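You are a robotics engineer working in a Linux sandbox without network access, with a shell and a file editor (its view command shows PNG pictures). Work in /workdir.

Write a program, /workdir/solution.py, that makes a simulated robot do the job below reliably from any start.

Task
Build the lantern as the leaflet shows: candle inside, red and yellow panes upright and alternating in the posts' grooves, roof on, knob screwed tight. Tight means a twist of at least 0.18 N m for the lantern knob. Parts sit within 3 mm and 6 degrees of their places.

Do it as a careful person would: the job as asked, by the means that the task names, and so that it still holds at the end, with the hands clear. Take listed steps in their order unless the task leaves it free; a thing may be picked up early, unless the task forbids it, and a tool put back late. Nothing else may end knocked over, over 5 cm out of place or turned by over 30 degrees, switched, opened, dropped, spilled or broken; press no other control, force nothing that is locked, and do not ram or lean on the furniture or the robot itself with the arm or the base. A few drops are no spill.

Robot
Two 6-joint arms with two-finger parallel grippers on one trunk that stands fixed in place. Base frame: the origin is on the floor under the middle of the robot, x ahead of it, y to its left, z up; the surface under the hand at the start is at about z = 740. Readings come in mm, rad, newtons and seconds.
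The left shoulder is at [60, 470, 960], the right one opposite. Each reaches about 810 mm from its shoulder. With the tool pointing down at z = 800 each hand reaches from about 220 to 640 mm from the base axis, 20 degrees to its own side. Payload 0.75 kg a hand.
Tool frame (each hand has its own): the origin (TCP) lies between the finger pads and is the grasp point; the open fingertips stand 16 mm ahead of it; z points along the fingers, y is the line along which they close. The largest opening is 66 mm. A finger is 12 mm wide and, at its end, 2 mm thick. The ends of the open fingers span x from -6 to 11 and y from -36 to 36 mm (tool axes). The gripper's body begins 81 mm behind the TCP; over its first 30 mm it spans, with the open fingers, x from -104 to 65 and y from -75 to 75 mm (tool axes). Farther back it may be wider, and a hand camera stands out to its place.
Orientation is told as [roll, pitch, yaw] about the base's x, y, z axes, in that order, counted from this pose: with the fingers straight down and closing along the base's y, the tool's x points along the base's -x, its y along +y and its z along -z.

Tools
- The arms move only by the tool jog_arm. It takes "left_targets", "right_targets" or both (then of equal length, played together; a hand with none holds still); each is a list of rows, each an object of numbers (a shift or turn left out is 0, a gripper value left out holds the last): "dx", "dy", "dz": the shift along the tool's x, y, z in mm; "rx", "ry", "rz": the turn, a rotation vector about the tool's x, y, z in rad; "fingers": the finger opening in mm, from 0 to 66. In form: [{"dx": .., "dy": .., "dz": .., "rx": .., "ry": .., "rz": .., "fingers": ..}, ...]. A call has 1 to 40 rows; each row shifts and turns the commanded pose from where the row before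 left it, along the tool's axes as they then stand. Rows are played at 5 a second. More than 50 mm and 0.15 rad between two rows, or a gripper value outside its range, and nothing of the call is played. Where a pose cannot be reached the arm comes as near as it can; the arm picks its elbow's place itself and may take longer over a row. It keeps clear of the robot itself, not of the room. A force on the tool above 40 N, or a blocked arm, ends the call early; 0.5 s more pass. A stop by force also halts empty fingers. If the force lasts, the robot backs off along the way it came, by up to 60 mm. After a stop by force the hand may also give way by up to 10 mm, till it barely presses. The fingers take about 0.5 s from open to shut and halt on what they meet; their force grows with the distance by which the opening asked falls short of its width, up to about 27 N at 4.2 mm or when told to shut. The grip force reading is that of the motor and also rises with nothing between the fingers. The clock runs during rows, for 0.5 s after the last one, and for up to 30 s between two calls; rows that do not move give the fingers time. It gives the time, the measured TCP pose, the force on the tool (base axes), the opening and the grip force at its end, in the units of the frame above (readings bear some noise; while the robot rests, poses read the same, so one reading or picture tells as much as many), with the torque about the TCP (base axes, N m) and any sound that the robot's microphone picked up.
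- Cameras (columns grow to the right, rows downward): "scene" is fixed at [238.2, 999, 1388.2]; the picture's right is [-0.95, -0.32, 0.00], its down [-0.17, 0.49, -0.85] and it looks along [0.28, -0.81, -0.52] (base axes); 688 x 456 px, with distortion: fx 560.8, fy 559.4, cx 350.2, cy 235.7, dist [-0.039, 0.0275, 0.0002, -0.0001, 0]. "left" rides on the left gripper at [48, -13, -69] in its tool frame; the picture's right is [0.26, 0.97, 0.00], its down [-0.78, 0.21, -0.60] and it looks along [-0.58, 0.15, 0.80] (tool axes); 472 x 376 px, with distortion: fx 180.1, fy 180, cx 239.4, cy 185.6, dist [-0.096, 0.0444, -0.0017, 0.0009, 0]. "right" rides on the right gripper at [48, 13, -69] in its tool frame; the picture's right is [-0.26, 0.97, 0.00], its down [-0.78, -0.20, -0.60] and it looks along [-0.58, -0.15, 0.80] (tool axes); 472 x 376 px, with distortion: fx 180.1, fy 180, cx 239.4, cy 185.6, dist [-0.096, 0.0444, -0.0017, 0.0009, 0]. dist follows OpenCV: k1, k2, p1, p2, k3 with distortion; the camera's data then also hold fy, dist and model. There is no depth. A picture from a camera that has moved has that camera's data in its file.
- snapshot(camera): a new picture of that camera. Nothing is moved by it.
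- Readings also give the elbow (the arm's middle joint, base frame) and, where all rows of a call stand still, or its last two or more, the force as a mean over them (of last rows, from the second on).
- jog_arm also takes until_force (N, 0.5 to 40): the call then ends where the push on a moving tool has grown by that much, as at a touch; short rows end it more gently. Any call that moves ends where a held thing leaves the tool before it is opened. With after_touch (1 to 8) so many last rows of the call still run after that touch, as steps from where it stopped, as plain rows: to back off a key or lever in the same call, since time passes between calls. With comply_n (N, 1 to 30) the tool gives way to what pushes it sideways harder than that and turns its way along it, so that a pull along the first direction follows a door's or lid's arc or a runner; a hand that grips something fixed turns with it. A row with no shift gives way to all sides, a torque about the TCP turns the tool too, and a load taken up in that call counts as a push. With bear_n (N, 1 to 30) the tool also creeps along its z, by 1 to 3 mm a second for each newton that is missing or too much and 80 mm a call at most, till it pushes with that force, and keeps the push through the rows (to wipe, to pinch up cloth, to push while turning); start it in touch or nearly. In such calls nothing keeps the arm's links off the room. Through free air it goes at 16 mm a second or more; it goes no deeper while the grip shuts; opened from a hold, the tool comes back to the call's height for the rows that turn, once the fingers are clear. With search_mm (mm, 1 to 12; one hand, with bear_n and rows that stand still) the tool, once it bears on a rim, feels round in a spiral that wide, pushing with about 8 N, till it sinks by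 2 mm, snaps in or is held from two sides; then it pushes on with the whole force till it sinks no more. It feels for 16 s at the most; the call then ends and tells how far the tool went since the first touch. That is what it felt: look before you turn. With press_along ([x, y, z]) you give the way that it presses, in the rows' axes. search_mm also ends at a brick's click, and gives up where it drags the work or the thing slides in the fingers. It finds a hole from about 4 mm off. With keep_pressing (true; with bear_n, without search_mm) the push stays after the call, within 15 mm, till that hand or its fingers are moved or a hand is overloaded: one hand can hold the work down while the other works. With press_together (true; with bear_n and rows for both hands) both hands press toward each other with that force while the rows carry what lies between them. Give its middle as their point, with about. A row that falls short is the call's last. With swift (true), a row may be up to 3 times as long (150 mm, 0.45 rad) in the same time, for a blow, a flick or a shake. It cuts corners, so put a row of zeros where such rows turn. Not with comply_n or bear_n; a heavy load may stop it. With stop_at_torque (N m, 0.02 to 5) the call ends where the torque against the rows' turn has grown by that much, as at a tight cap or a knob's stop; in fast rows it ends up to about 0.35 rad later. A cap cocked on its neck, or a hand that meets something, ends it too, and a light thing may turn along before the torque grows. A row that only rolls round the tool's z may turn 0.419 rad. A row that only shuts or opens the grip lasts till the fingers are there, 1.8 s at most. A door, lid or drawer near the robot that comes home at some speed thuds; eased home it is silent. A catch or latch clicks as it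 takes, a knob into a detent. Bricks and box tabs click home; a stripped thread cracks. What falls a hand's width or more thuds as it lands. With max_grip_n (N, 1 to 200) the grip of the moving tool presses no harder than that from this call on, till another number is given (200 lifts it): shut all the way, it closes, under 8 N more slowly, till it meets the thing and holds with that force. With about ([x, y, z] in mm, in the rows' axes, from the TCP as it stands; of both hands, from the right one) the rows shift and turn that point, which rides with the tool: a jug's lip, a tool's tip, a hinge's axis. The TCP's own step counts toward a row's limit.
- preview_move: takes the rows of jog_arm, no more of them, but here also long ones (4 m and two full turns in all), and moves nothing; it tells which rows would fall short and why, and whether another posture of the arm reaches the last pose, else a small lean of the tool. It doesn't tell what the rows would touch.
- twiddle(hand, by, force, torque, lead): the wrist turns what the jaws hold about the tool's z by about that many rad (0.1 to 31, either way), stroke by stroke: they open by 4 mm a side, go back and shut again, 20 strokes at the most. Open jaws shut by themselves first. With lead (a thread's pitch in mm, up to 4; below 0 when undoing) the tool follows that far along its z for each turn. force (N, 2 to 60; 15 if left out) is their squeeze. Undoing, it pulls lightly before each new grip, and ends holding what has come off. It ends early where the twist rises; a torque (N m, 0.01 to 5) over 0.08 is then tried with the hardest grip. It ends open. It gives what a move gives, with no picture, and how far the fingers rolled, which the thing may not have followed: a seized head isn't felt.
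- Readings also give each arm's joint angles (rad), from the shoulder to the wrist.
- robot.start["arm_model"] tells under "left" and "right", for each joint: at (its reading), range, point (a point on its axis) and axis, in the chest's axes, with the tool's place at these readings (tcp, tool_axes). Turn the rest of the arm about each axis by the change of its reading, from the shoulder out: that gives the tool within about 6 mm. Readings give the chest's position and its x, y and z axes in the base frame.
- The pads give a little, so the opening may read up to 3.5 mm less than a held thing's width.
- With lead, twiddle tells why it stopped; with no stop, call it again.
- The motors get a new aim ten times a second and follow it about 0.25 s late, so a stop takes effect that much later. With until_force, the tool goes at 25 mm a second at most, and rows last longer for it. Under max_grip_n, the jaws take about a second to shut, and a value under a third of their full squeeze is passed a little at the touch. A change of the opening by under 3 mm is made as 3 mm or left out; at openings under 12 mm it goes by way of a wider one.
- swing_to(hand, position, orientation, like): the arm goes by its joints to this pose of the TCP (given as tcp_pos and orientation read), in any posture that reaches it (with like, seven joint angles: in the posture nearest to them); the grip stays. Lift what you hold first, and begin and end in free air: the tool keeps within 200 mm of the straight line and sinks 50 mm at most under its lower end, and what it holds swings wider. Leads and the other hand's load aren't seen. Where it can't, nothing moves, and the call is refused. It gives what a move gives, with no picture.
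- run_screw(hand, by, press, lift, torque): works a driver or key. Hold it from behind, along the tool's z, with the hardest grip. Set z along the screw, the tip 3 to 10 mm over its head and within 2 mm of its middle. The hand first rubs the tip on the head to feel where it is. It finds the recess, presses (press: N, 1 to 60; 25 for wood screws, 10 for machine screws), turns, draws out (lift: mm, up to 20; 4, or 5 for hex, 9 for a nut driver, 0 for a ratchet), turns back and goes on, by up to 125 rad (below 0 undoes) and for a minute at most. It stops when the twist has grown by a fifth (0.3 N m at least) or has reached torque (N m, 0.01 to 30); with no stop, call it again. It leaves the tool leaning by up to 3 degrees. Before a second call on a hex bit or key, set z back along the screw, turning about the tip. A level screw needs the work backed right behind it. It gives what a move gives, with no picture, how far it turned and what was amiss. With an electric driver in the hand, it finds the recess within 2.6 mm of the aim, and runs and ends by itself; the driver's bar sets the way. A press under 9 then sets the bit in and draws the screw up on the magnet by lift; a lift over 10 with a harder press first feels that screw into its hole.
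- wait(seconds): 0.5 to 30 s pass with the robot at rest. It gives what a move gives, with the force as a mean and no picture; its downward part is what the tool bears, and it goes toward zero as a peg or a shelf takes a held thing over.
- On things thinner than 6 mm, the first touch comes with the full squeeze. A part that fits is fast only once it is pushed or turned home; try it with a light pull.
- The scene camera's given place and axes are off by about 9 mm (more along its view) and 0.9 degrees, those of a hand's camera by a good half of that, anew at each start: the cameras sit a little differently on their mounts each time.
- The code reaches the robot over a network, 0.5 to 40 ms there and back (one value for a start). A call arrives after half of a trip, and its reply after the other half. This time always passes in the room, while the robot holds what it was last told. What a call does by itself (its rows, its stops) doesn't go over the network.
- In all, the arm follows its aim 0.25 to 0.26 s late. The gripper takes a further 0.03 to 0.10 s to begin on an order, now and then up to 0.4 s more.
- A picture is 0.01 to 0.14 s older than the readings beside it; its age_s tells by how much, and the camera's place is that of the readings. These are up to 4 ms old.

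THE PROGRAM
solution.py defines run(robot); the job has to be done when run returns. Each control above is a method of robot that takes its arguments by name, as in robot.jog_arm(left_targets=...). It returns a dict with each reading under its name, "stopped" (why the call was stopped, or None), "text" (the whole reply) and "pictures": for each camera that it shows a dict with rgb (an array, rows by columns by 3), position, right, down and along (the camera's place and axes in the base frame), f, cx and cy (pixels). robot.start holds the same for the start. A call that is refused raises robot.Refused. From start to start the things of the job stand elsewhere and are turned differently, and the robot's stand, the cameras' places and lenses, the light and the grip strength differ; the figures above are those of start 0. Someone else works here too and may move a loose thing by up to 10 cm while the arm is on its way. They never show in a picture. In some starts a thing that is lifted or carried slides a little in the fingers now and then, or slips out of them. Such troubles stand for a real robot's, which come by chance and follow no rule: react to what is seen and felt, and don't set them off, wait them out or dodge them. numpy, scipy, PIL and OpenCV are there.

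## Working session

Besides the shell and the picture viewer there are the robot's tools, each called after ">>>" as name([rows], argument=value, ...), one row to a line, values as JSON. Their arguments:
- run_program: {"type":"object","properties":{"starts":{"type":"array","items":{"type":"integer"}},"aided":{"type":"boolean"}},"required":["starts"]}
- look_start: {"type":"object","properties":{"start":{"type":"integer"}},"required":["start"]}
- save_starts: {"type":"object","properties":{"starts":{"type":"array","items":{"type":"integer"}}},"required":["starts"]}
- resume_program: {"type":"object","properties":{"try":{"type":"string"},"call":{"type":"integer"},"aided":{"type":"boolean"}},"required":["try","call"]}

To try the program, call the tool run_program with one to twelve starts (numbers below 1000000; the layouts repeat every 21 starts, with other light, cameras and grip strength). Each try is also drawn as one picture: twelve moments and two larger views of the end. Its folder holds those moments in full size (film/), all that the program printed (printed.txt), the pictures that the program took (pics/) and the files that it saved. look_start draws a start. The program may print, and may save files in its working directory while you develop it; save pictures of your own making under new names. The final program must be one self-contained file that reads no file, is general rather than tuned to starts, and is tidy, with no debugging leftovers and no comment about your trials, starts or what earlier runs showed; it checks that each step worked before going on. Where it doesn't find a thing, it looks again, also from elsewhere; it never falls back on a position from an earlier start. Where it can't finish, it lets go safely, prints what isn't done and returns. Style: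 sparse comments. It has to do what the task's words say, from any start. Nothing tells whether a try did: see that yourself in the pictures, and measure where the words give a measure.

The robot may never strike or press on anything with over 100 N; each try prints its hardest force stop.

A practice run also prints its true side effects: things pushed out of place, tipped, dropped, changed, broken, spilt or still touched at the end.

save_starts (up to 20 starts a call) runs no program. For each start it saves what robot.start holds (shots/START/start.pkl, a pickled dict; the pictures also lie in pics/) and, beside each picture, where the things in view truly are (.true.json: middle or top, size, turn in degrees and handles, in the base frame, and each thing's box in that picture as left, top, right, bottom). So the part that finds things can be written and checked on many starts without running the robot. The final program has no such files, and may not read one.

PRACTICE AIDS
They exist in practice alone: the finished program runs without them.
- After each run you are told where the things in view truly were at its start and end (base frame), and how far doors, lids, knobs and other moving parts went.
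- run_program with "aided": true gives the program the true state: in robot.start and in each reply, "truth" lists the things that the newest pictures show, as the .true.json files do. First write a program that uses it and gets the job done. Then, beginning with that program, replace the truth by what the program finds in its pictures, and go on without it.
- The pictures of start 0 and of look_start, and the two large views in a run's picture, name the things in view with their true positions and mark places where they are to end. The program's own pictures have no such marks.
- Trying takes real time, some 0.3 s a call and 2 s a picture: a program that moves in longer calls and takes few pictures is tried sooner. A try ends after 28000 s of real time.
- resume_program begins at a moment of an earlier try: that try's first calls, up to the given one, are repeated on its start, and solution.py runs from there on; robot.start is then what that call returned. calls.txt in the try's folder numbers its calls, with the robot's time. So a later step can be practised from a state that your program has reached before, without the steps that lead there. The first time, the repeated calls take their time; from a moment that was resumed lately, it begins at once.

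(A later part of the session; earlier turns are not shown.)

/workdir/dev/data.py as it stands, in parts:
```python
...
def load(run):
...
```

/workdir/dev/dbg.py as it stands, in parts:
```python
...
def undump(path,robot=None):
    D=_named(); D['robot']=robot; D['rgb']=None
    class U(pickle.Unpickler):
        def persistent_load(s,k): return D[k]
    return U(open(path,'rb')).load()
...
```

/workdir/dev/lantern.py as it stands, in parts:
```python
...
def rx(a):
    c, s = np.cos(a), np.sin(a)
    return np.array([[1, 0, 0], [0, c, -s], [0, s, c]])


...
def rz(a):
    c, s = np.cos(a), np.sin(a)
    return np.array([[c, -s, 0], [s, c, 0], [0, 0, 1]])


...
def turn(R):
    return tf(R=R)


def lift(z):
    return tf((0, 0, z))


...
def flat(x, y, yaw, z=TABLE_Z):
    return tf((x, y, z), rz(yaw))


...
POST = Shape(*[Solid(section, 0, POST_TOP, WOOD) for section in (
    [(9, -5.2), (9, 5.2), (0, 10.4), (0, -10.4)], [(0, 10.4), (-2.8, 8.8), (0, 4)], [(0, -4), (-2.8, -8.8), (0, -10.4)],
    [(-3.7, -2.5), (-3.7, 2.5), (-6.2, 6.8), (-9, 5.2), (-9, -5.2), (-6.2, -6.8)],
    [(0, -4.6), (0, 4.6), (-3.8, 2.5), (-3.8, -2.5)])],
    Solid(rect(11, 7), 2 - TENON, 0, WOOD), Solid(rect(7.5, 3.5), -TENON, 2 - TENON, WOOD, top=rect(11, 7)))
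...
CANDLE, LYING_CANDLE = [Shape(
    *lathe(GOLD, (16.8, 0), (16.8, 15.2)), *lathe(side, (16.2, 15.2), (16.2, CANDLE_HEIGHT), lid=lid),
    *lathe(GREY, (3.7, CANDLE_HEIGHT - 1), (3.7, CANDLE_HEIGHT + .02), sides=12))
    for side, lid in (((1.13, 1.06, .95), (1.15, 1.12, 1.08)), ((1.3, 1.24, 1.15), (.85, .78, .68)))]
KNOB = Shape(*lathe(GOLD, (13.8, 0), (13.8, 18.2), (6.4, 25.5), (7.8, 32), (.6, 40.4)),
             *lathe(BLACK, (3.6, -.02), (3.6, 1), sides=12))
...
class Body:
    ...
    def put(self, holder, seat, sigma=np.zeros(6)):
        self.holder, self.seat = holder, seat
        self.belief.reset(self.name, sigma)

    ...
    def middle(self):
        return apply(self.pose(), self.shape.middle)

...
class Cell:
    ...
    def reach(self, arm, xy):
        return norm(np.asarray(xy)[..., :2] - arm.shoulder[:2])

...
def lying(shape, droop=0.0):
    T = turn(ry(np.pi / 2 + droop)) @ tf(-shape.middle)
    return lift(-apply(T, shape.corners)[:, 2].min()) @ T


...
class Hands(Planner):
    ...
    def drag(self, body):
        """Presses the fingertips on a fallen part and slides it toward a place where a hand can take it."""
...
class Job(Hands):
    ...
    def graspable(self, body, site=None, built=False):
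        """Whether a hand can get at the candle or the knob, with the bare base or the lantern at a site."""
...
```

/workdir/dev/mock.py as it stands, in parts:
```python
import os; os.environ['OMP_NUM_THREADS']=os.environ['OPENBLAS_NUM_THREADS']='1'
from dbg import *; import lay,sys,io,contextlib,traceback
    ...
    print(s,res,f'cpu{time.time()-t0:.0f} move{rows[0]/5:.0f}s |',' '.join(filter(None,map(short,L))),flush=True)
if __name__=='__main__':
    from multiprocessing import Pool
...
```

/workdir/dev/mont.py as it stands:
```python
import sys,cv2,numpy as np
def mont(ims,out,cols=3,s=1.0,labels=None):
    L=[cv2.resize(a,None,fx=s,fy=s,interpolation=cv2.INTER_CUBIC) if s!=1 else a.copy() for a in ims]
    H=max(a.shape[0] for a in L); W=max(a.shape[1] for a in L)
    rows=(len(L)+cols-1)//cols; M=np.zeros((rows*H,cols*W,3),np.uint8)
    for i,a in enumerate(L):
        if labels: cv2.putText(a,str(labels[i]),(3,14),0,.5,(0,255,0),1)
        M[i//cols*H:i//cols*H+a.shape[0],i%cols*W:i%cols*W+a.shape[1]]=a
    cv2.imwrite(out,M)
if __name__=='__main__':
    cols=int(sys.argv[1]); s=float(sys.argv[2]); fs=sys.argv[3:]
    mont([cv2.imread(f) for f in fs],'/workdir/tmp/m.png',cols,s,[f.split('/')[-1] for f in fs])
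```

View /workdir/runs/071_start215/film.png

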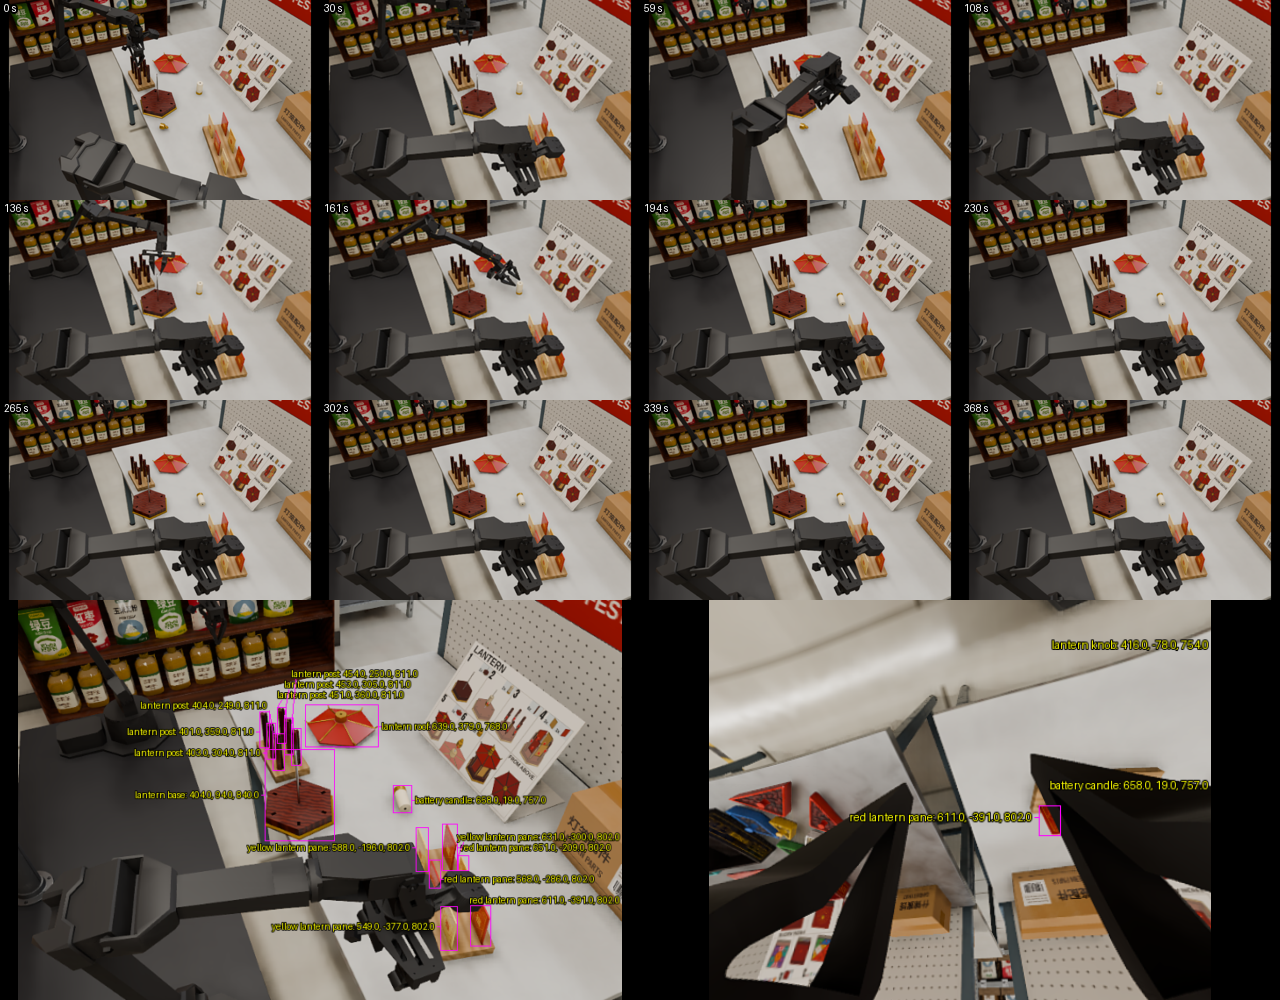

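```bash
cd /workdir && sed -n 1,100p src/e_space.py; sed -n 90,185p src/g_plans.py; python3 -c "
import pickle; s=pickle.load(open('runs/071_start215/log.pkl','rb'))[0][2]; print(s['arm_model']['left']['range'])"; grep -l "^drag" runs/*/out.txt; grep -h "^drag" runs/*/out.txt
```

```text
# ---------------------------------------------------------------- keeping clear

def strain(q):
    """How awkward a posture is: stretched out, or near a wrist's limit or dead point."""
    _, shoulder, elbow, swivel, pitch, roll = q.T
    excess = [shoulder - .9, 8 * (shoulder - 1.11), .95 - elbow, .7 - pitch, 3 * (.35 - pitch), pitch - 1.65, abs(roll) - 2.5]
    cost = ((np.maximum(excess, 0) / .3) ** 2).sum(0)
    fine = ((q > [-2, -1.5, .45, -2.4, .2, -2.82]) & (q < [2, 1.19, 2.75, 2.4, 2, 2.82])).all(-1)
    return np.where(fine, cost + (swivel / 1.8) ** 2 + (roll / 4) ** 2, np.inf)


def station(T):
    """A tool pose as the wrist's place and three angles."""
    return np.r_[apply(T, (0, 0, -HAND)), lean_of(T)]


def station_pose(s):
    return leaning(s[:3], *s[3:]) @ lift(HAND)


def steps(a, b):
    return np.linspace(a, b, int(np.abs((b - a) / [.04, .04, .05, .08, .08, .12]).max()) + 2)[1:]


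class Space:
    """The things round one arm, as they stand now."""

    def __init__(self, cell, arm, ignore=(), alone=False):
        self.arm = arm
        wall = np.array([[-1, 0, 0], UP]), np.array([-240, TABLE_Z + ROD_TOP] if cell.span is None else [-cell.wall(), 1150])
        planes = [(UP[None], np.array([TABLE_Z])), wall]
        planes += [(solid.normals, solid.offsets) for solid in STAND.solids]
        other = cell.other(arm)
        for body in cell.placed():
            T = body.pose()
            if body.root().holder is not arm and body.root() not in ignore and body not in ignore:
                for solid in body.shape.solids:
                    normals = solid.bounds @ T[:3, :3].T
                    planes.append((normals, (apply(T, solid.corners) @ normals.T).max(0)))
        self.normals, self.offsets = (np.concatenate(v) for v in zip(*planes))
        self.starts = np.cumsum([0] + [len(offsets) for _, offsets in planes[:-1]])
        self.other = None if alone else other.balls(other.q, other.pose(), other.opening)

    def gaps(self, B):
        gaps = np.maximum.reduceat(self.normals @ B[:, :3].T - self.offsets[:, None], self.starts).min(0)
        if self.other is not None:
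            gaps = np.minimum(gaps, (cdist(B[:, :3], self.other[:, :3]) - self.other[:, 3]).min(1))
        return gaps - B[:, 3]

    def room(self, T, B):
        return self.gaps(np.c_[apply(T, B[:, :3]), B[:, 3]]).min()

    def tightness(self, postures, poses, opening, wish=14):
        room = np.inf
        for q, T in zip(postures, poses):
            B = self.arm.balls(q, T, opening)
            gaps = self.gaps(B)
            if gaps.min() < .5:
                return np.inf
            room = min(room, gaps[B[:, 3] > 8].min())
        return (1.5 * max(1 - room / wish, 0)) ** 2

    def ranked(self, ways, opening, extra=0.0, limit=np.inf):
        """Yields (cost, index), easiest first, for those ways (a few poses each) that the hand can pass."""
        postures = self.arm.solve(ways.reshape(-1, 4, 4))
        costs = strain(postures).reshape(ways.shape[:2]).max(1) + extra
        postures = postures.reshape(*ways.shape[:2], 6)
        smooth = np.abs(np.diff(postures, axis=1)).max((1, 2)) < 1.2
        queue = sorted((costs[k], k, False) for k in np.flatnonzero(smooth & (costs < limit)))
        while queue and queue[0][0] < limit:
            cost, k, checked = heappop(queue)
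            if checked:
                yield cost, k
            else:
                heappush(queue, (cost + self.tightness(postures[k], ways[k], opening), k, True))


class Route:
    """The search for a free way between two postures. On a level way the tool keeps its tilt."""

    def __init__(self, space, opening, load, level=False):
        self.space, self.arm, self.opening, self.load, self.level = space, space.arm, opening, load, level

    def balls(self, q):
        return self.arm.balls(q, self.arm.pose_at(q), self.opening, self.load)

    def room(self, q):
        return self.space.gaps(self.balls(q)).min()

    def height(self, q):
        return station(self.arm.pose_at(q))[2] - self.arm.shoulder[2]

    def free(self, way, *ends):
        """Whether the way gains room as it leaves its ends, and keeps it."""
        ends = [(self.balls(q), self.room(q)) for q in ends]
        for q in [*way[::4], *way]:
            B = self.balls(q)
            due = min(14, *[room - 1.5 + .15 * norm(B[:, :3] - end[:, :3]).max() for end, room in ends])
            if self.space.gaps(B).min() < due:
                return False
    Hold((-19, 0, height), heading, tilt, 3, cost, final=False) for heading, tilt, height, cost in (
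        (0, 78, 72, 0), (0, 70, 70, .3), (0, 85, 78, .3), (0, 60, 70, .6), (0, 45, 85, 1),
        (np.pi, -60, 80, .5), (np.pi, -45, 85, .8))], 2,
    rescues=[Hold((0, -5 - abs(abs(tilt) - 90) / 14, height), np.sign(tilt) * np.pi / 2, tilt, PANE_WIDTH,
                  abs(height - 45) / 40 + abs(abs(tilt) - 90) / 20, False)
             for height in (12, 30, 54, 96) for tilt in (90, -90, 70, -70, 110, -110, 50, -50, 130, -130)]
    + [Hold((x, 0, height), 0, tilt, 3, 1, False) for x, height, tilt in (
        (0, 16, 180), (0, 16, 150), (0, 16, -150), (-19, 25, 90), (19, 25, -90), (-19, 25, 125), (19, 25, -125))])

MEETING_TURNS = Rotation.from_euler('yxz', grid(circle(16), (-.35, 0, .35), (-.5, 0, .5))).as_matrix()
MEETING_PLACES = grid((330, 400, 470, 530), (-110, 0, 110), (960, 1040))


def taking(G):
    return np.stack([G @ lift(-50), G @ lift(-22), G, lift(25) @ G], -3)


def placing(G, entry):
    return np.stack([lift(entry + 20) @ G, lift(entry / 2) @ G, G, G @ lift(-35)], -3)


class Planner(Rescue):
    def first_grasps(self, space, body, handling):
        if body.holder is space.arm:
            yield Plan(0, body, [body.grasp])
        holds = handling.holds + (handling.rescues if body.holder is None and body.tumbled else [])
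        for hold in () if body.holder in self.arms else holds:
            G = body.pose() @ handling.spins @ hold.pose
            slope = np.abs(G[:, 2, 1])
            costs = hold.cost + 6 * slope
            if body is self.base:
                # From far out it has to be slid, and tips less with a low grip.
                costs += space.arm.overreach(G) * (hold.pose[2, 3] / 400) ** 3
            options = space.ranked(taking(G), hold.opening, np.where(slope > .45, np.inf, costs))
            open_above = ((cost, k) for cost, k in options
                          if all(space.room(lift(h) @ G[k], HAND_BALLS) > 4 for h in (12, 36, 48, 60, 75)))
            for cost, k in islice(open_above, 6 if handling.level else 1):
                yield Plan(cost + self.mishaps[space.arm, hold], body, [Grasp(space.arm, hold, handling.spins[k])])

    def meeting(self, spaces, body, giver, taker):
        """The (cost, pose) of the thing in the air at which it passes most easily from hand to hand."""
        tools = {giver.arm: giver.hold.pose, taker.arm: taker.spin @ taker.hold.pose}
        across = apply(tools[self.left], (0, 0, -HAND)) - apply(tools[self.right], (0, 0, -HAND))
        R = MEETING_TURNS @ Rotation.align_vectors([(0, 1, 0)], [across])[0].as_matrix()
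        M = np.tile(np.eye(4), (len(MEETING_PLACES), len(R), 1, 1))
        M[..., :3, :3], M[..., :3, 3] = R, MEETING_PLACES[:, None] - R @ giver.hold.pose[:3, 3]
        M = M.reshape(-1, 4, 4)
        guess, best = (1 - M[:, 2, 2]) / 2 + 1.5 * self.brink(M[:, :3, 3]), (np.inf, None)
        ways = {arm: np.stack([M @ G @ lift(-55), M @ G], 1) for arm, G in tools.items()}
        postures = {arm: arm.solve(way.reshape(-1, 4, 4)).reshape(-1, 2, 6) for arm, way in ways.items()}
        for Q in postures.values():
            guess = guess + np.maximum(strain(Q[:, 0]), strain(Q[:, 1]))
        for k in np.argsort(guess)[:60]:
            if guess[k] >= best[0] - .2:
                break
            if spaces[giver.arm].gaps(np.pad(apply(M[k], body.shape.points), ((0, 0), (0, 1)))).min() > 25:
                cost = guess[k] + sum(spaces[arm].tightness(postures[arm][k], ways[arm][k], 45, 30) for arm in tools)
                best = min(best, (cost, M[k]), key=first)
        return best

    def can_carry(self, space, body, grasp, target, entry):
        G = body.pose() @ grasp.spin @ grasp.hold.pose
        start = G if body.holder is grasp.arm else lift(25) @ G
        ends = grasp.arm.solve(np.array([start, lift(entry + 20) @ target @ grasp.hold.pose]))
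        route = Route(space, grasp.hold.width, self.bulk(body, G), level=True)
        return np.isfinite(ends).all() and route.find(*ends, 25) is not None

    def choose(self, bodies, handling, targets, entry=None, costs=0.0):
        """The easiest plan to bring one of some like things to one of the targets, if need be from hand to hand.

        With an entry the targets are seats that begin to engage at that height, else places on the table."""
        without = {body: {arm: Space(self, arm, [body], alone=True) for arm in self.arms} for body in [None, *bodies]}
        queue = sorted(plan for space in without[None].values() for body in bodies
                       for plan in self.first_grasps(space, body, handling))
        done, best = set(), Plan(np.inf, None, [])
        while queue and queue[0].cost < best.cost - .2:
            plan = heappop(queue)
            body, last, after = plan.body, plan.grasps[-1], without[plan.body]
            if (last.arm, last.hold) in done:
                continue
            if len(plan.grasps) > 1 and last.meeting is None:
                more, last.meeting = self.meeting(after, body, plan.grasps[-2], last)
                heappush(queue, Plan(plan.cost + more, body, plan.grasps))
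                continue
            if not handling.level:
                done.add((last.arm, last.hold))
            if last.hold.final or entry is None:
                ways = placing(np.array(targets) @ last.hold.pose, entry or 10)
                for cost, k in after[last.arm].ranked(ways, last.hold.width + 12, plan.cost + costs, best.cost):
                    if not handling.level or self.can_carry(after[last.arm], body, last, targets[k], entry or 10):
                        best = Plan(cost, body, plan.grasps, targets[k])
                        break
            for cost, hold, spin in handling.passes(last.hold) if len(plan.grasps) < 3 else ():
                taker = Grasp(self.other(last.arm), hold, spin)
                heappush(queue, Plan(plan.cost + 3 + cost + self.mishaps[taker.arm, hold], body, plan.grasps + [taker]))
        return best if best.grasps else None
[[-3.05433, 3.05433], [-1.81514, 1.22173], [0.0, 0.0], [0.03491, 3.10669], [-3.05433, 3.05433], [-1.8326, 2.19911], [-3.05433, 3.05433]]
runs/030_start18/out.txt
runs/035_start33/out.txt
runs/036_start33/out.txt
runs/039_start49/out.txt
runs/041_start49/out.txt
drag candle right [ 571. -103.  790.] [ 571. -203.  790.] [90. 40.  0.]
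drag candle right [ 706. -138.  788.] [ 634. -267.  790.] [15. 55.  0.]
drag candle right [ 703. -138.  788.] [ 632. -267.  790.] [15. 55.  0.]
drag candle right [ 702. -144.  789.] [ 630. -272.  791.] [30. 48.  0.]
drag candle right [ 703. -145.  789.] [ 631. -273.  791.] [30. 48.  0.]
drag candle right [ 703. -145.  789.] [ 631. -273.  791.] [30. 48.  0.]
drag candle right [ 698. -148.  789.] [ 627. -276.  791.] [30. 48.  0.]
drag candle right [ 699. -148.  789.] [ 627. -276.  791.] [30. 48.  0.]
drag candle right [ 695. -148.  789.] [ 624. -277.  791.] [15. 48.  0.]
drag candle right [ 690. -158.  789.] [ 618. -285.  791.] [45. 48.  0.]
drag candle right [ 688. -155.  790.] [ 616. -284.  791.] [30. 40.  0.]
drag candle right [ 682. -159.  790.] [ 610. -287.  791.] [30. 40.  0.]
drag candle right [ 676. -162.  790.] [ 604. -290.  791.] [30. 40.  0.]
drag candle right [ 673. -166.  790.] [ 625. -251.  791.] [45. 40.  0.]
drag candle right [ 667. -170.  790.] [ 620. -254.  791.] [45. 40.  0.]
drag candle right [ 678. -163.  790.] [ 606. -291.  791.] [30. 40.  0.]
drag candle right [ 674. -167.  790.] [ 626. -252.  791.] [45. 40.  0.]
drag candle right [ 668. -171.  790.] [ 620. -255.  791.] [45. 40.  0.]
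drag candle right [ 661. -168.  790.] [ 614. -254.  791.] [-0. 40.  0.]
drag candle right [ 654. -175.  790.] [ 607. -262.  791.] [-0. 40.  0.]
drag candle right [ 649. -192.  787.] [ 600. -277.  789.] [-120.  -35.    0.]
drag candle right [ 659. -177.  790.] [ 612. -264.  791.] [-0. 40.  0.]
drag candle right [ 706. -138.  788.] [ 634. -267.  790.] [15. 55.  0.]
drag 40 L608 D732 t=163.9 q [0.937 0.891] lead [ 181. -266.] ([0.2, -1.0], 8) z 913.4
drag 80 L608 D732 t=163.9 q [0.937 0.891] lead [ 292. -479.] ([0.2, -1.0], 8) z 913.4
drag 120 L608 D732 t=163.9 q [0.937 0.891] lead [ 385. -657.] ([0.2, -1.0], 8) z 913.4
drag 165 L608 D732 t=163.9 q [0.937 0.891] lead [ 477. -828.] ([0.2, -1.0], 8) z 913.4
drag 40 L577 D702 t=166.8 q [0.798 1.149] lead [42. -7.] ([3.1, -0.9], 16) z 916.5
drag 80 L543 D671 t=168.8 q [0.671 1.37 ] lead [25.  1.] ([0.9, -2.1], 13) z 924.1
drag 120 L535 D639 t=178.7 q [0.59  1.546] lead [38. -1.] ([3.7, -0.0], 13) z 914.6
drag 165 L535 D607 t=186.0 q [0.49  1.716] lead [31. -2.] ([2.0, -1.3], 11) z 919.3
```

```bash
cd /workdir/dev && grep -A12 "^drag" ../runs/041_start49/out.txt | cut -c1-160; cat > cov.py <<'E'
import os; os.environ['OMP_NUM_THREADS']=os.environ['OPENBLAS_NUM_THREADS']='1'
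import io,contextlib,sys
from dbg import *
c=undump('../runs/071_start215/ck/c73.pkl')[0]
class Go(Exception): pass
def park(*a): raise Go
c.park=park
def can_drag(b):
    try:
        with contextlib.redirect_stdout(io.StringIO()): c.drag(b)
    except Go: return True
    except Trouble: return False
if __name__=='__main__':
  print([(c.reach(a,c.candle.middle()).round(),c.belief[a.name+' stand'].round(3),c.belief[a.name+' zeros'].round(3)) for a in c.arms],c.candle.middle(),c.span,can_drag(c.candle))
  for b in c.bodies:
    if b.holder is None: b.put(None,flat(400,-900,0))
  c.span=np.array([[300,-400],[900,600.]])
  for b,rest in ((c.candle,lying(CANDLE)),(c.candle,np.eye(4)),(c.knob,lying(KNOB)),(c.knob,np.eye(4)),(c.posts[0],lying(POST)),(c.panes[0],lift(1.5)@turn(rz(np.pi/2)@rx(np.pi/2))@lift(-54))):
    b.tumbled=True; print(b.name,'D=660..790 by 10')
    for phi in (0,45,90,135,180) if rest is not None and abs(rest[2,2])<.9 else (0,):
        s=''
        for D in range(660,791,10):
            a=-.37; b.put(None,flat(60+D*np.cos(a),470+D*np.sin(a),a+np.radians(phi))@rest)
            s+='G' if c.graspable(b) else 'd' if can_drag(b) else '.'
        print('  ',f'{phi:3d}',s,flush=True)
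    b.put(None,flat(400,-900,0))
E
timeout 550 python3 cov.py
```

```text
drag 40 L577 D702 t=166.8 q [0.798 1.149] lead [42. -7.] ([3.1, -0.9], 16) z 916.5
   true [([651.0, -67.0, 843.0], 2)]
drag 80 L543 D671 t=168.8 q [0.671 1.37 ] lead [25.  1.] ([0.9, -2.1], 13) z 924.1
   true [([638.0, -87.0, 852.0], 9)]
0 t=169.6 q [0.67  1.356] lead [53. 41.] ([7.5, 5.1], 11) z 930.2
1 t=170.3 q [0.67  1.351] lead [66. 36.] ([7.8, 4.1], 13) z 933.3
2 t=171.0 q [0.667 1.351] lead [75. 36.] ([10.4, 5.2], 18) z 934.4
3 t=171.7 q [0.667 1.351] lead [89. 36.] ([11.9, 4.4], 24) z 935.6
4 t=172.4 q [0.667 1.351] lead [101.  36.] ([13.8, 6.0], 26) z 934.9
5 t=173.3 q [0.667 1.349] lead [114.  34.] ([16.1, 5.2], 36) z 935.8
6 t=174.3 q [0.671 1.356] lead [131.  41.] ([3.1, 2.2], 5) z 929.6
drag 120 L535 D639 t=178.7 q [0.59  1.546] lead [38. -1.] ([3.7, -0.0], 13) z 914.6
   true [([613.0, -125.0, 841.0], 1)]
0 t=179.4 q [0.59  1.518] lead [53. 27.] ([6.1, 4.2], 9) z 925.5
1 t=180.1 q [0.589 1.517] lead [65. 26.] ([8.0, 4.3], 13) z 927.0
2 t=180.8 q [0.576 1.513] lead [65. 22.] ([7.6, 4.4], 12) z 936.1
3 t=181.6 q [0.564 1.511] lead [66. 20.] ([7.0, 3.5], 12) z 944.4
drag 165 L535 D607 t=186.0 q [0.49  1.716] lead [31. -2.] ([2.0, -1.3], 11) z 919.3
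   true [([612.0, -176.0, 846.0], 4)]
0 t=186.7 q [0.49  1.696] lead [53. 35.] ([5.9, 3.8], 10) z 926.7
1 t=187.4 q [0.481 1.695] lead [57. 34.] ([7.3, 4.2], 12) z 932.2
2 t=188.2 q [0.47  1.693] lead [58. 31.] ([6.7, 3.8], 12) z 939.3
3 t=188.9 q [0.452 1.693] lead [54. 32.] ([7.4, 4.0], 13) z 950.4
[(np.float64(754.0), array([-3.88,  2.6 ,  1.49,  0.01, -0.  ]), array([-0.  , -0.  , -0.01,  0.01, -0.  , -0.01])), (np.float64(782.0), array([-1.39, -0.44, -2.99, -0.  , -0.  ]), array([-0.02, -0.  , -0.  ,  0.07, -0.01,  0.02]))] [666.73  22.97 756.8 ] [[ 352.86 -432.56]
 [ 738.14  495.5 ]] False
candle D=660..790 by 10
     0 GGGGGGGGG.....
    45 GGGGGGddd.....
    90 Gdddddddd.....
   135 GGGGGGGGd.....
   180 GGGGGGGGG.....
candle D=660..790 by 10
     0 GGGGGGGGGG....
knob D=660..790 by 10
     0 GGGGGGGGd.....
    45 GGGGGGddd.....
    90 Gdddddddd.....
   135 GGGGddddd.....
   180 GGddddddd.....
knob D=660..790 by 10
     0 GGGGGGddd.....
post 0 D=660..790 by 10
     0 GGGGGGddGG....
    45 GGGddddd......
    90 dddddddd......
   135 GGGGdddd......
   180 GGGGGGGGGGG...
pane 0 D=660..790 by 10
     0 GGGGGGGGGG....
    45 GGGdddd.......
    90 ddddddd.......
   135 GGGdddd.......
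   180 GGGGGGGGGG....
```

```bash
cd /workdir && for f in runs/0{43,48,50,51,53,55,56,58,61,62,71}_*/out.txt; do grep -E "TROUBLE.*/moved" $f | sed "s|^|${f:5:13} |" | cut -c1-135; done; ls -d runs/0{43,48,50,51,53,55,56,58,61,62,71}_* | wc -l; cd dev; python3 - <<'E'
import glob,cv2
from mont import mont
fs=sorted(glob.glob('../runs/071_start215/ov/*scene.jpg')); fs=[f for f in fs if int(f[-14:-10])>=70]
L=[fs[0],fs[-1]]; ims=[cv2.imread(f)[450:800,1100:1550] for f in L]
g=sorted(glob.glob('../runs/071_start215/ov/007[0-2]_[lr]*.jpg'))[-1]; ims.append(cv2.imread(g)[200:750,450:1000])
mont(ims,'../tmp/m.png',3,1,L+[g])
E
```

```text
043_start69/o   TROUBLE 484 the knob is not where it was @mount_knob/mount/fit/fetch/move/moved
043_start70/o   TROUBLE 617 the pane 4 is not where it was @mount_pane/fit/insert/push_home/inspect/go/moved
048_start58/o   TROUBLE 456 the knob is not where it was @mount_knob/mount/fit/insert/push_home/moved
048_start59/o   TROUBLE 444 the knob is not where it was @mount_knob/mount/fit/insert/push_home/moved
048_start97/o   TROUBLE 465 the knob is not where it was @mount_knob/mount/fit/insert/push_home/<genexpr>/sinks/moved
051_start62/o   TROUBLE 501 the roof is not where it was @mount_roof/fit/insert/push_home/go/moved
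053_start36/o   TROUBLE 587 the left arm was stopped: out of reach @mount_pane/fit/insert/push_home/go/moved
061_start115/   TROUBLE 596 the knob is not where it was @mount_knob/mount/fit/fetch/go/moved
062_start136/   TROUBLE 565 the knob is not where it was @mount_knob/mount/fit/insert/push_home/<genexpr>/sinks/moved
071_start214/   TROUBLE 636 the left arm was stopped: stopped in row 3 (left hand): the held thing left the tool; the commanded pose is
071_start214/   TROUBLE 672 the left arm was stopped: stopped in row 3 (left hand): the held thing left the tool; the commanded pose is
071_start215/   TROUBLE 64 the candle is not where it was @mount_candle/mount/fit/insert/push_home/go/moved
57grep: runs/050_*/out.txt: No such file or directory
```

View /workdir/tmp/m.png

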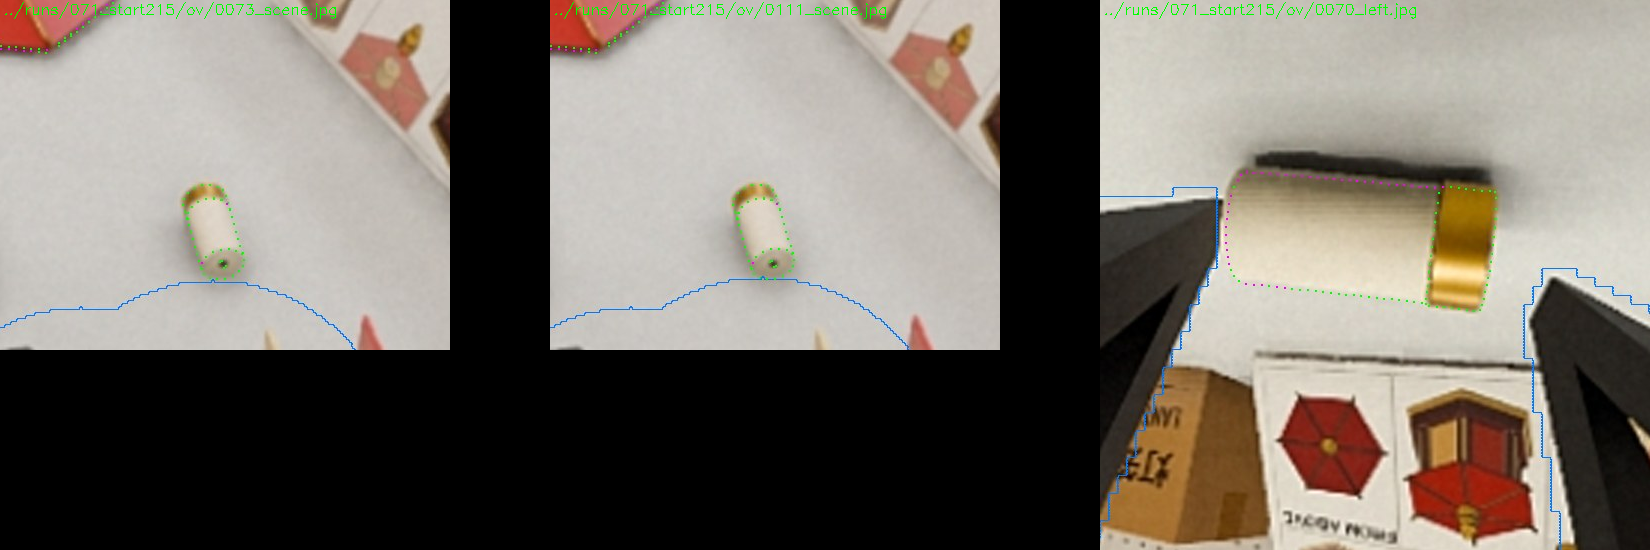

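```bash
cd /workdir; ls; wc -l src/*.py solution.py; cmp solution.py dev/final_071.py && echo same
```

```text
__pycache__
dev
pics
runs
shots
solution.py
src
start0
tmp
   213 src/a_geom.py
    56 src/b_shapes.py
   333 src/c_vision.py
   252 src/d_arm.py
   169 src/e_space.py
   258 src/f_cell.py
   316 src/f_find.py
   169 src/f_finds.py
   185 src/g_plans.py
   294 src/h_skills.py
   376 src/i_job.py
  2612 solution.py
  5233 total
same
```

```bash
cd /workdir; cat src/h_skills.py
```

```text
# ---------------------------------------------------------------- taking and placing

SEARCH = np.array([(0, 0), (0, 0), (0, 1.5), (0, -1.5), (1.5, 0), (-1.5, 0), (0, 0)])
NEAR_HOME = 55
DISPLAYS = grid(*[np.arange(-250, 251, 50)] * 2, (-100, -50, 0, 60), *[(0, -.6, .6)] * 2, (0, -.7, .7, -1.4, 1.4))


class Hands(Planner):
    plan = None

    def take(self, body, grasp):
        arm, hold = grasp.arm, grasp.hold

        def back(distance):
            return body.pose() @ grasp.spin @ hold.pose @ lift(-distance)

        self.go(arm, back(50), hold.opening)
        self.sight(arm, body.root())
        self.move(arm, back(24))
        self.sight(arm, body.root())
        if hold.width > 55:
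            # There is little room between the fingers, and little height to grip.
            self.move(arm, back(9), step=6)
            self.sight(arm, body)
            arm.settle(back(7), PINCH, .7)
            self.move(arm, back(-2.5), step=4, learn=0)
        else:
            self.move(arm, back(0), step=9)
            arm.settle(back(0), PINCH, 1.2)
        st(arm, 'at ' + body.name, back(0))  #dev
        arm.grip(0)
        st(arm, 'shut', back(0))  #dev
        if not hold.fits(arm.opening):
            raise Trouble(f'the fingers did not close on the {body.name}') if body.holder in self.arms else Lost(body)
        if body.holder not in self.arms:
            body.home = body.holder, body.seat
        off = inv(back(0) @ tf(PINCH)) @ arm.pose() @ tf(PINCH)
        off = tf(off[:3, 3] * [1, 0, 1], ry(rv(off[:3, :3])[1]))
        body.put(arm, inv(hold.pose @ tf(PINCH) @ off @ tf(-PINCH)))
        body.grasp, body.shape = Grasp(arm, hold, np.eye(4)), CANDLE if body is self.candle else body.shape
        self.doubt(body)

    def way_out(self, body):
        """How far a thing has to be lifted straight up."""
        X = apply(inv(self.base.pose()) @ body.pose(), body.shape.corners)
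        off_centre = norm(X.mean(0)[:2])
        top = ROD_TOP if off_centre < 8 else DECK + POST_TOP if off_centre < POST_RING and body in self.panes else 0
        return max(25, top + 15 - X[:, 2].min())

    def way_in(self, arm):
        """The nearest pose to which the gripped base can slide, and at which the arm has the strength to lift it."""
        here, grip, space = self.base.pose(), inv(self.base.local()), Space(self, arm)
        slides = grid(*[np.arange(-150, 151, 10)] * 2, (-.5, -.25, 0, .25, .5))
        ends = np.array([tf((x, y, 0)) @ here @ turn(rz(spin)) for x, y, spin in slides])
        costs = arm.overreach(ends @ grip) + norm(slides * [1, 1, 100]) / 8 + 2 * strain(arm.solve(ends @ grip))
        for k in takewhile(lambda k: slides[k].any(), np.argsort(costs)):
            way = np.array([between(here, ends[k], share) for share in np.linspace(0, 1, 7)])
            gaps = self.floor_gaps(np.array([apply(T, BASE.points)[:, :2] for T in way]), [self.base]).min(1)
            free = ends[k, 0, 3] > self.span[0, 0] + 45 and space.room(ends[k] @ grip, HAND_BALLS) > -5
            if free and gaps.min() >= min(gaps[0], 14) and strain(arm.solve(way @ grip)).max() < np.inf:
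                print('site skim', arm.overreach(arm.pose()).round(), arm.overreach(ends[k] @ grip).round(), slides[k], grip[2, 3].round())  #dev
                return ends[k]
        return None

    def draw_in(self, arm):
        base, end = self.base, self.way_in(arm)
        if end is None:
            return
        spin = yaw_of(inv(base.pose()) @ end)
        self.moved(arm, arm.move([end @ inv(base.local())], 8, learn=0))
        # The round rod turns in the fingers.
        base.put(arm, base.local() @ turn(rz(-.7 * spin)), [0, 0, 0, 0, 0, .12])
        self.sight(arm, base, scale=2)
        print('   slid', (self.belief['base'] * [1, 1, 1, 57, 57, 57]).round(1), base.fit)  #dev
        self.note_hold(base)

    def note_hold(self, body):
        """Lets later plans reckon with how a thing really sits in the fingers."""
        body.grasp.hold = copy(body.grasp.hold)
        body.grasp.hold.pose = inv(body.local())

    def fetch(self, plan):
        """Picks a thing up and passes it on until the last hand of the plan has it."""
        body, arm, self.plan = plan.body, plan.grasps[0].arm, plan
        print('fetch', body.name, f'{plan.cost:.1f}', '>'.join(f'{g.arm.name[0]}{g.hold.tilt}' for g in plan.grasps), plan.target[:3, 3].round())  #dev
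        if len(plan.grasps) == 1:
            self.park(self.other(arm))
        if body.holder is not arm:
            height = 25 if body is self.base else self.way_out(body)
            self.take(body, plan.grasps[0])
            if body is self.base:
                self.draw_in(arm)
            self.move(arm, lift(height) @ arm.pose(), step=8, learn=0)
            if body in self.posts + self.panes and within_limits(arm.solve(lift(20) @ arm.pose())):
                # It has to clear its rack even if it has slid in the fingers.
                self.move(arm, lift(20) @ arm.pose(), step=8, learn=0)
        for grasp in plan.grasps[1:]:
            self.go(arm, grasp.meeting @ inv(body.local()))
            self.sight(arm, body)
            self.take(body, grasp)
            self.withdraw(arm, 55)
            arm = grasp.arm
        return arm

    def withdraw(self, arm, distance=35):
        arm.grip(min(arm.opening + 14, 66))
        for T in (arm.pose() @ lift(-distance), lift(distance) @ arm.pose(), arm.pose() @ lift(-20)):
            with suppress(Trouble):
                return self.move(arm, T, step=12)

    def set_down(self, arm, T, level=False):
        body = self.held(arm)
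        self.go(arm, lift(30) @ T @ inv(body.local()), level=level)
        self.sight(arm, body)
        self.move(arm, lift(-9 if arm.laden else -1) @ T @ inv(body.local()), step=5, learn=0)
        body.put(None, T)
        self.doubt(body, 2)
        self.withdraw(arm)
        self.sight(arm, body)

    def drag(self, body):
        """Presses the fingertips on a fallen part and slides it toward a place where a hand can take it."""
        X, middle, options, ways, costs = apply(body.pose(), body.shape.points), body.middle(), [], [], []
        top = middle + UP * (200 - cast([(body.shape, body.pose())], middle + 200 * UP, -UP[None])[0][0])
        touches = [[leaning(top + 2.5 * UP, heading, tilt * share) @ tf(-TIP) for share in (1, ease)]
                   for heading, tilt, ease in grid(circle(24), np.radians([0, -20, 20, -35, 40, -48, 48, 55]), (1, .7))]
        for way, length in product(ring(1, 12), (50, 100, 150)):
            path = X[:, :2] + np.linspace(0, length, 8)[:, None, None] * way
            gaps = self.floor_gaps(path, [body]).min(1)
            if gaps[1:].min() > min(gaps[0], 4) and (path[-1].min(0) > self.span[0] - 10).all():
                reach = min(self.reach(arm, middle[:2] + length * way) for arm in self.arms)
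                for G, E in touches:
                    E = tf((*length * way, 0)) @ E
                    ways.append([lift(35) @ G, G, E, lift(35) @ E])
                    costs.append(max(reach - 500, 0) / 8 + max(60 - gaps[-1], 0) / 8 + length / 100)
        for arm in self.arms if ways else ():
            ranked = Space(self, arm, [body], alone=True).ranked(np.array(ways), 0, np.array(costs))
            options += [(cost, arm, ways[k]) for cost, k in islice(ranked, 1)]
        if not options:
            raise Trouble(f'the {body.name} lies out of reach')
        _, arm, (before, start, end, after) = min(options, key=first)
        print('drag', body.name, arm.name, start[:3, 3].round(), end[:3, 3].round(), np.degrees(lean_of(start)).round())  #dev
        self.park(self.other(arm))
        self.go(arm, before, 40)
        self.sight(arm, body)
        start, end = (tf(body.middle() - middle - 8 * UP) @ G for G in (start, end))
        arm.grip(0)
        self.move(arm, start, step=6, learn=0)
        self.moved(arm, arm.move([end], 6, learn=0, bear_n=5, press_along=(-arm.pose()[2, :3]).tolist()))
        self.move(arm, after, step=9)
        body.put(None, tf(end[:3, 3] - start[:3, 3]) @ body.pose())
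        raise Lost(body)

    def display(self, arm, G):
        """A tool pose close to G at which the hand's camera and the scene camera both see the held thing well."""
        body, space, best = self.held(arm), Space(self, arm), (np.inf, G)
        scene, load = self.scene_without(body) + [(STAND, np.eye(4))], self.bulk(body, arm.pose())
        around = apply(body.local(), body.shape.corners[:, None] + grid(*[(-9, 9)] * 3)).reshape(-1, 3)
        poses = np.tile(G, (len(DISPLAYS), 1, 1))
        poses[:, :3, :3] = Rotation.from_rotvec(DISPLAYS[:, 3:]).as_matrix() @ G[:3, :3]
        poses[:, :3, 3] += DISPLAYS[:, :3]
        places, postures = poses[:, :3, 3], arm.solve(poses)
        X = around[::len(around) // 50 | 1] @ poses[:, :3, :3].swapaxes(1, 2) + places[:, None]
        eyes, far = (poses @ arm.camera.mount)[:, None, :3, 3], self.overview.T[:3, 3]
        edge_on = np.maximum(.6 - np.abs((unit(places - far) * poses[:, :3, 1]).sum(1)), 0)
        costs = (norm(DISPLAYS / [250, 250, 250, 1.5, 1.5, 2]) + .6 * self.brink(places) + np.where(strain(postures) < 4, 0, np.inf)
                 + .5 * sum(norm(places - place) < 75 for place in body.shown_at)
                 + 1.5 * (2 - self.over_table(eyes, X).mean(1) - self.over_table(far, X).mean(1))
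                 + (4 * edge_on if body in self.panes else DISPLAYS[:, 3:].any(1)))
        for k in takewhile(lambda k: costs[k] < best[0], np.argsort(costs)[:3000]):
            B = arm.balls(postures[k], poses[k], arm.opening, load)
            cost = costs[k] + 5 * max(.8 - self.overview.sees_past(np.vstack([B[B[:, 3] > 0], space.other]), X[k]).mean(), 0)
            if cost < best[0] and space.gaps(B).min() > 15:
                for weight, eye in ((6, eyes[k, 0]), (2, far)):
                    cost += weight * (cast(scene, eye, X[k] - eye)[0] < 1e8).mean()
                best = min(best, (cost, poses[k]), key=first)
        body.shown_at.append(best[1][:3, 3])
        print('    shown', body.name, (best[1] - G)[:3, 3].round(), rv((best[1] @ inv(G))[:3, :3]).round(1), round(best[0], 1))  #dev
        return best[1]

    def inspect(self, arm, G):
        """Measures how the held thing sits in the fingers."""
        body = self.held(arm)
        for _ in range(3):
            self.go(arm, self.display(arm, G))
            views = self.sight(arm, body, scale=min(len(body.shown_at), 2), aside=True)
            if self.bears_out(views[0], body, .7) and self.bears_out(views[1], body, .5):
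                break
        return views

    def gauge_knob(self, arm):
        """Measures how deep the knob sits in the fingers; its outline changes too much with that for a single guess."""
        knob, views = self.knob, self.sight(arm, self.base, without=self.knob)
        seats = [lift(depth) @ knob.local() for depth in (0, -4, 4, -8, 8)]
        if self.try_seats(views, knob, arm, seats, 2 * IN_HAND) < .45:
            raise Trouble('the knob cannot be made out in the fingers')

    def find_front(self, arm):
        """Shows a post that has tumbled to the cameras from all sides, to tell which of its faces is the gold one."""
        post, gold = self.held(arm), np.zeros(6)
        headings = [leaning((400, arm.side * 200, 1050), heading, 0) for heading in arm.side * np.array([0, -2, 1.6, -1])]
        for G in headings:
            gold += gold_faces(self.inspect(arm, G), post)
            print('    gold', gold.round(2))  #dev
            if np.diff(np.sort(gold))[-1] > .35 and gold.max() > .15:
                break
        post.put(arm, post.local() @ turns(6)[gold.argmax()])
        self.doubt(post)
        post.grasp.hold = min(POST_HANDLING.holds, key=lambda hold: norm(rv((post.local() @ hold.pose)[:3, :3])))
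        post.tumbled = False

    def offset(self, body, seat):
        """Where the end of a part that goes in first is from its place in a seat."""
        tip = np.array([0, 0, -TENON if body in self.posts else 0])
        return apply(inv(self.base.pose() @ seat) @ body.pose(), tip) - tip

    def push_home(self, arm, seat, entry):
        """Lowers the held part into its seat in the base; it begins to engage at the height entry."""
        body = self.held(arm)
        slender = body in self.posts + self.panes
        # The roof's hole narrows in its boss.
        stages = (entry - 6, entry - 12, *(23, 12) * (body is self.roof), *[entry - 26] * (body in self.panes))

        def tool(height, shift=(0, 0)):
            return self.base.pose() @ seat @ tf((*shift, height)) @ inv(body.local())

        def sinks(height, shift):
            for more in (0, 4, 8):
                self.move(arm, tool(height - more, shift), step=2.5, learn=0)
                if body is self.knob and self.offset(body, seat)[2] > height + 3:
                    for angle in np.copysign(1.5, arm.q[5]) * np.array([-1, 1]):
                        self.moved(arm, arm.roll(angle, .2))
                sp(self, body, seat, 'tried')  #dev
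                *aside, lag = self.offset(body, seat) - [*shift, height]
                if lag < 3 or norm(aside) > 4 or arm.push() > 6.5:
                    break
            return lag < 3 and norm(aside) < 4 and not (body in self.panes and arm.push() > 6.5)

        for misses, shift in enumerate(SEARCH * (2 if self.mishaps[body.grasp] and not slender else 1)):
            if slender:
                self.inspect(arm, tool(entry + 20))
                sp(self, body, seat, 'inspected')  #dev
            self.go(arm, tool(entry + 20), level=body is self.roof)
            if body is self.knob:
                self.gauge_knob(arm)
            for attempt in range(5):
                self.sight(arm, self.base, *[body] * (not slender), scale=.1 if attempt else 1,
                           without=slender and body, aside=body is self.roof or misses > 0 and not slender)
                self.move(arm, *[tool(entry + 18, shift)] * (attempt > 0), tool(entry + 6, shift), step=6, learn=.6)
                sp(self, body, seat, f'over {shift}')  #dev
                if norm(self.offset(body, seat)[:2] - shift) < 1.3:
                    break
            if all(sinks(height, shift) for height in stages if height > 0):
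                break
            self.move(arm, tool(entry + 20, shift), step=6, learn=0)
        else:
            raise Trouble(f'the {body.name} does not go in')
        goals = ((-3, 3), (-8, 5.5))
        if body in self.panes:
            # A pane slides the last bit by itself, so the fingers can stay off the posts.
            space = Space(self, arm)
            height = next((h for h in range(3, 21, 3) if space.room(tool(h), hand_balls(arm.opening + 14)) > 3.5), 21)
            goals = ((height, 28),)
        for height, enough in goals:
            self.move(arm, tool(height), step=9, learn=0)
            sp(self, body, seat, 'home')  #dev
            *aside, height = self.offset(body, seat)
            if height < enough and norm(aside) < 7:
                return
        raise Trouble(f'the {body.name} sticks')

    def insert(self, arm, seat, entry):
        body = self.held(arm)
        try:
            self.push_home(arm, seat, entry)
        except Trouble:
            *aside, height = self.offset(body, seat)
            if body.missing and norm([*aside, height]) < NEAR_HOME:
                body.home = self.base, seat
            if norm(aside) > 8 or height > entry + 5:
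                raise
            if not body.missing:
                self.move(arm, lift(entry + 15 - height) @ arm.pose(), step=6, learn=0)
                raise
            # It has slipped from the fingers over its seat, and may well have slid home.
        body.put(self.base, seat, SEATED * 8)
        doubtful, body.missing, body.leans = body.missing or body in self.panes, False, []
        self.withdraw(arm)
        views = self.sight(arm, body)
        print('   seated', body.name, self.offset(body, seat).round(1), f'{body.fit:.2f}/{body.points}')  #dev
        askew = body.seen() and not self.in_seat(body, seat) and body is not self.knob
        if askew or doubtful and not body.seen() or body in self.panes and self.wedged(body, views):
            raise Lost(body)
        body.put(self.base, seat, SEATED)
```

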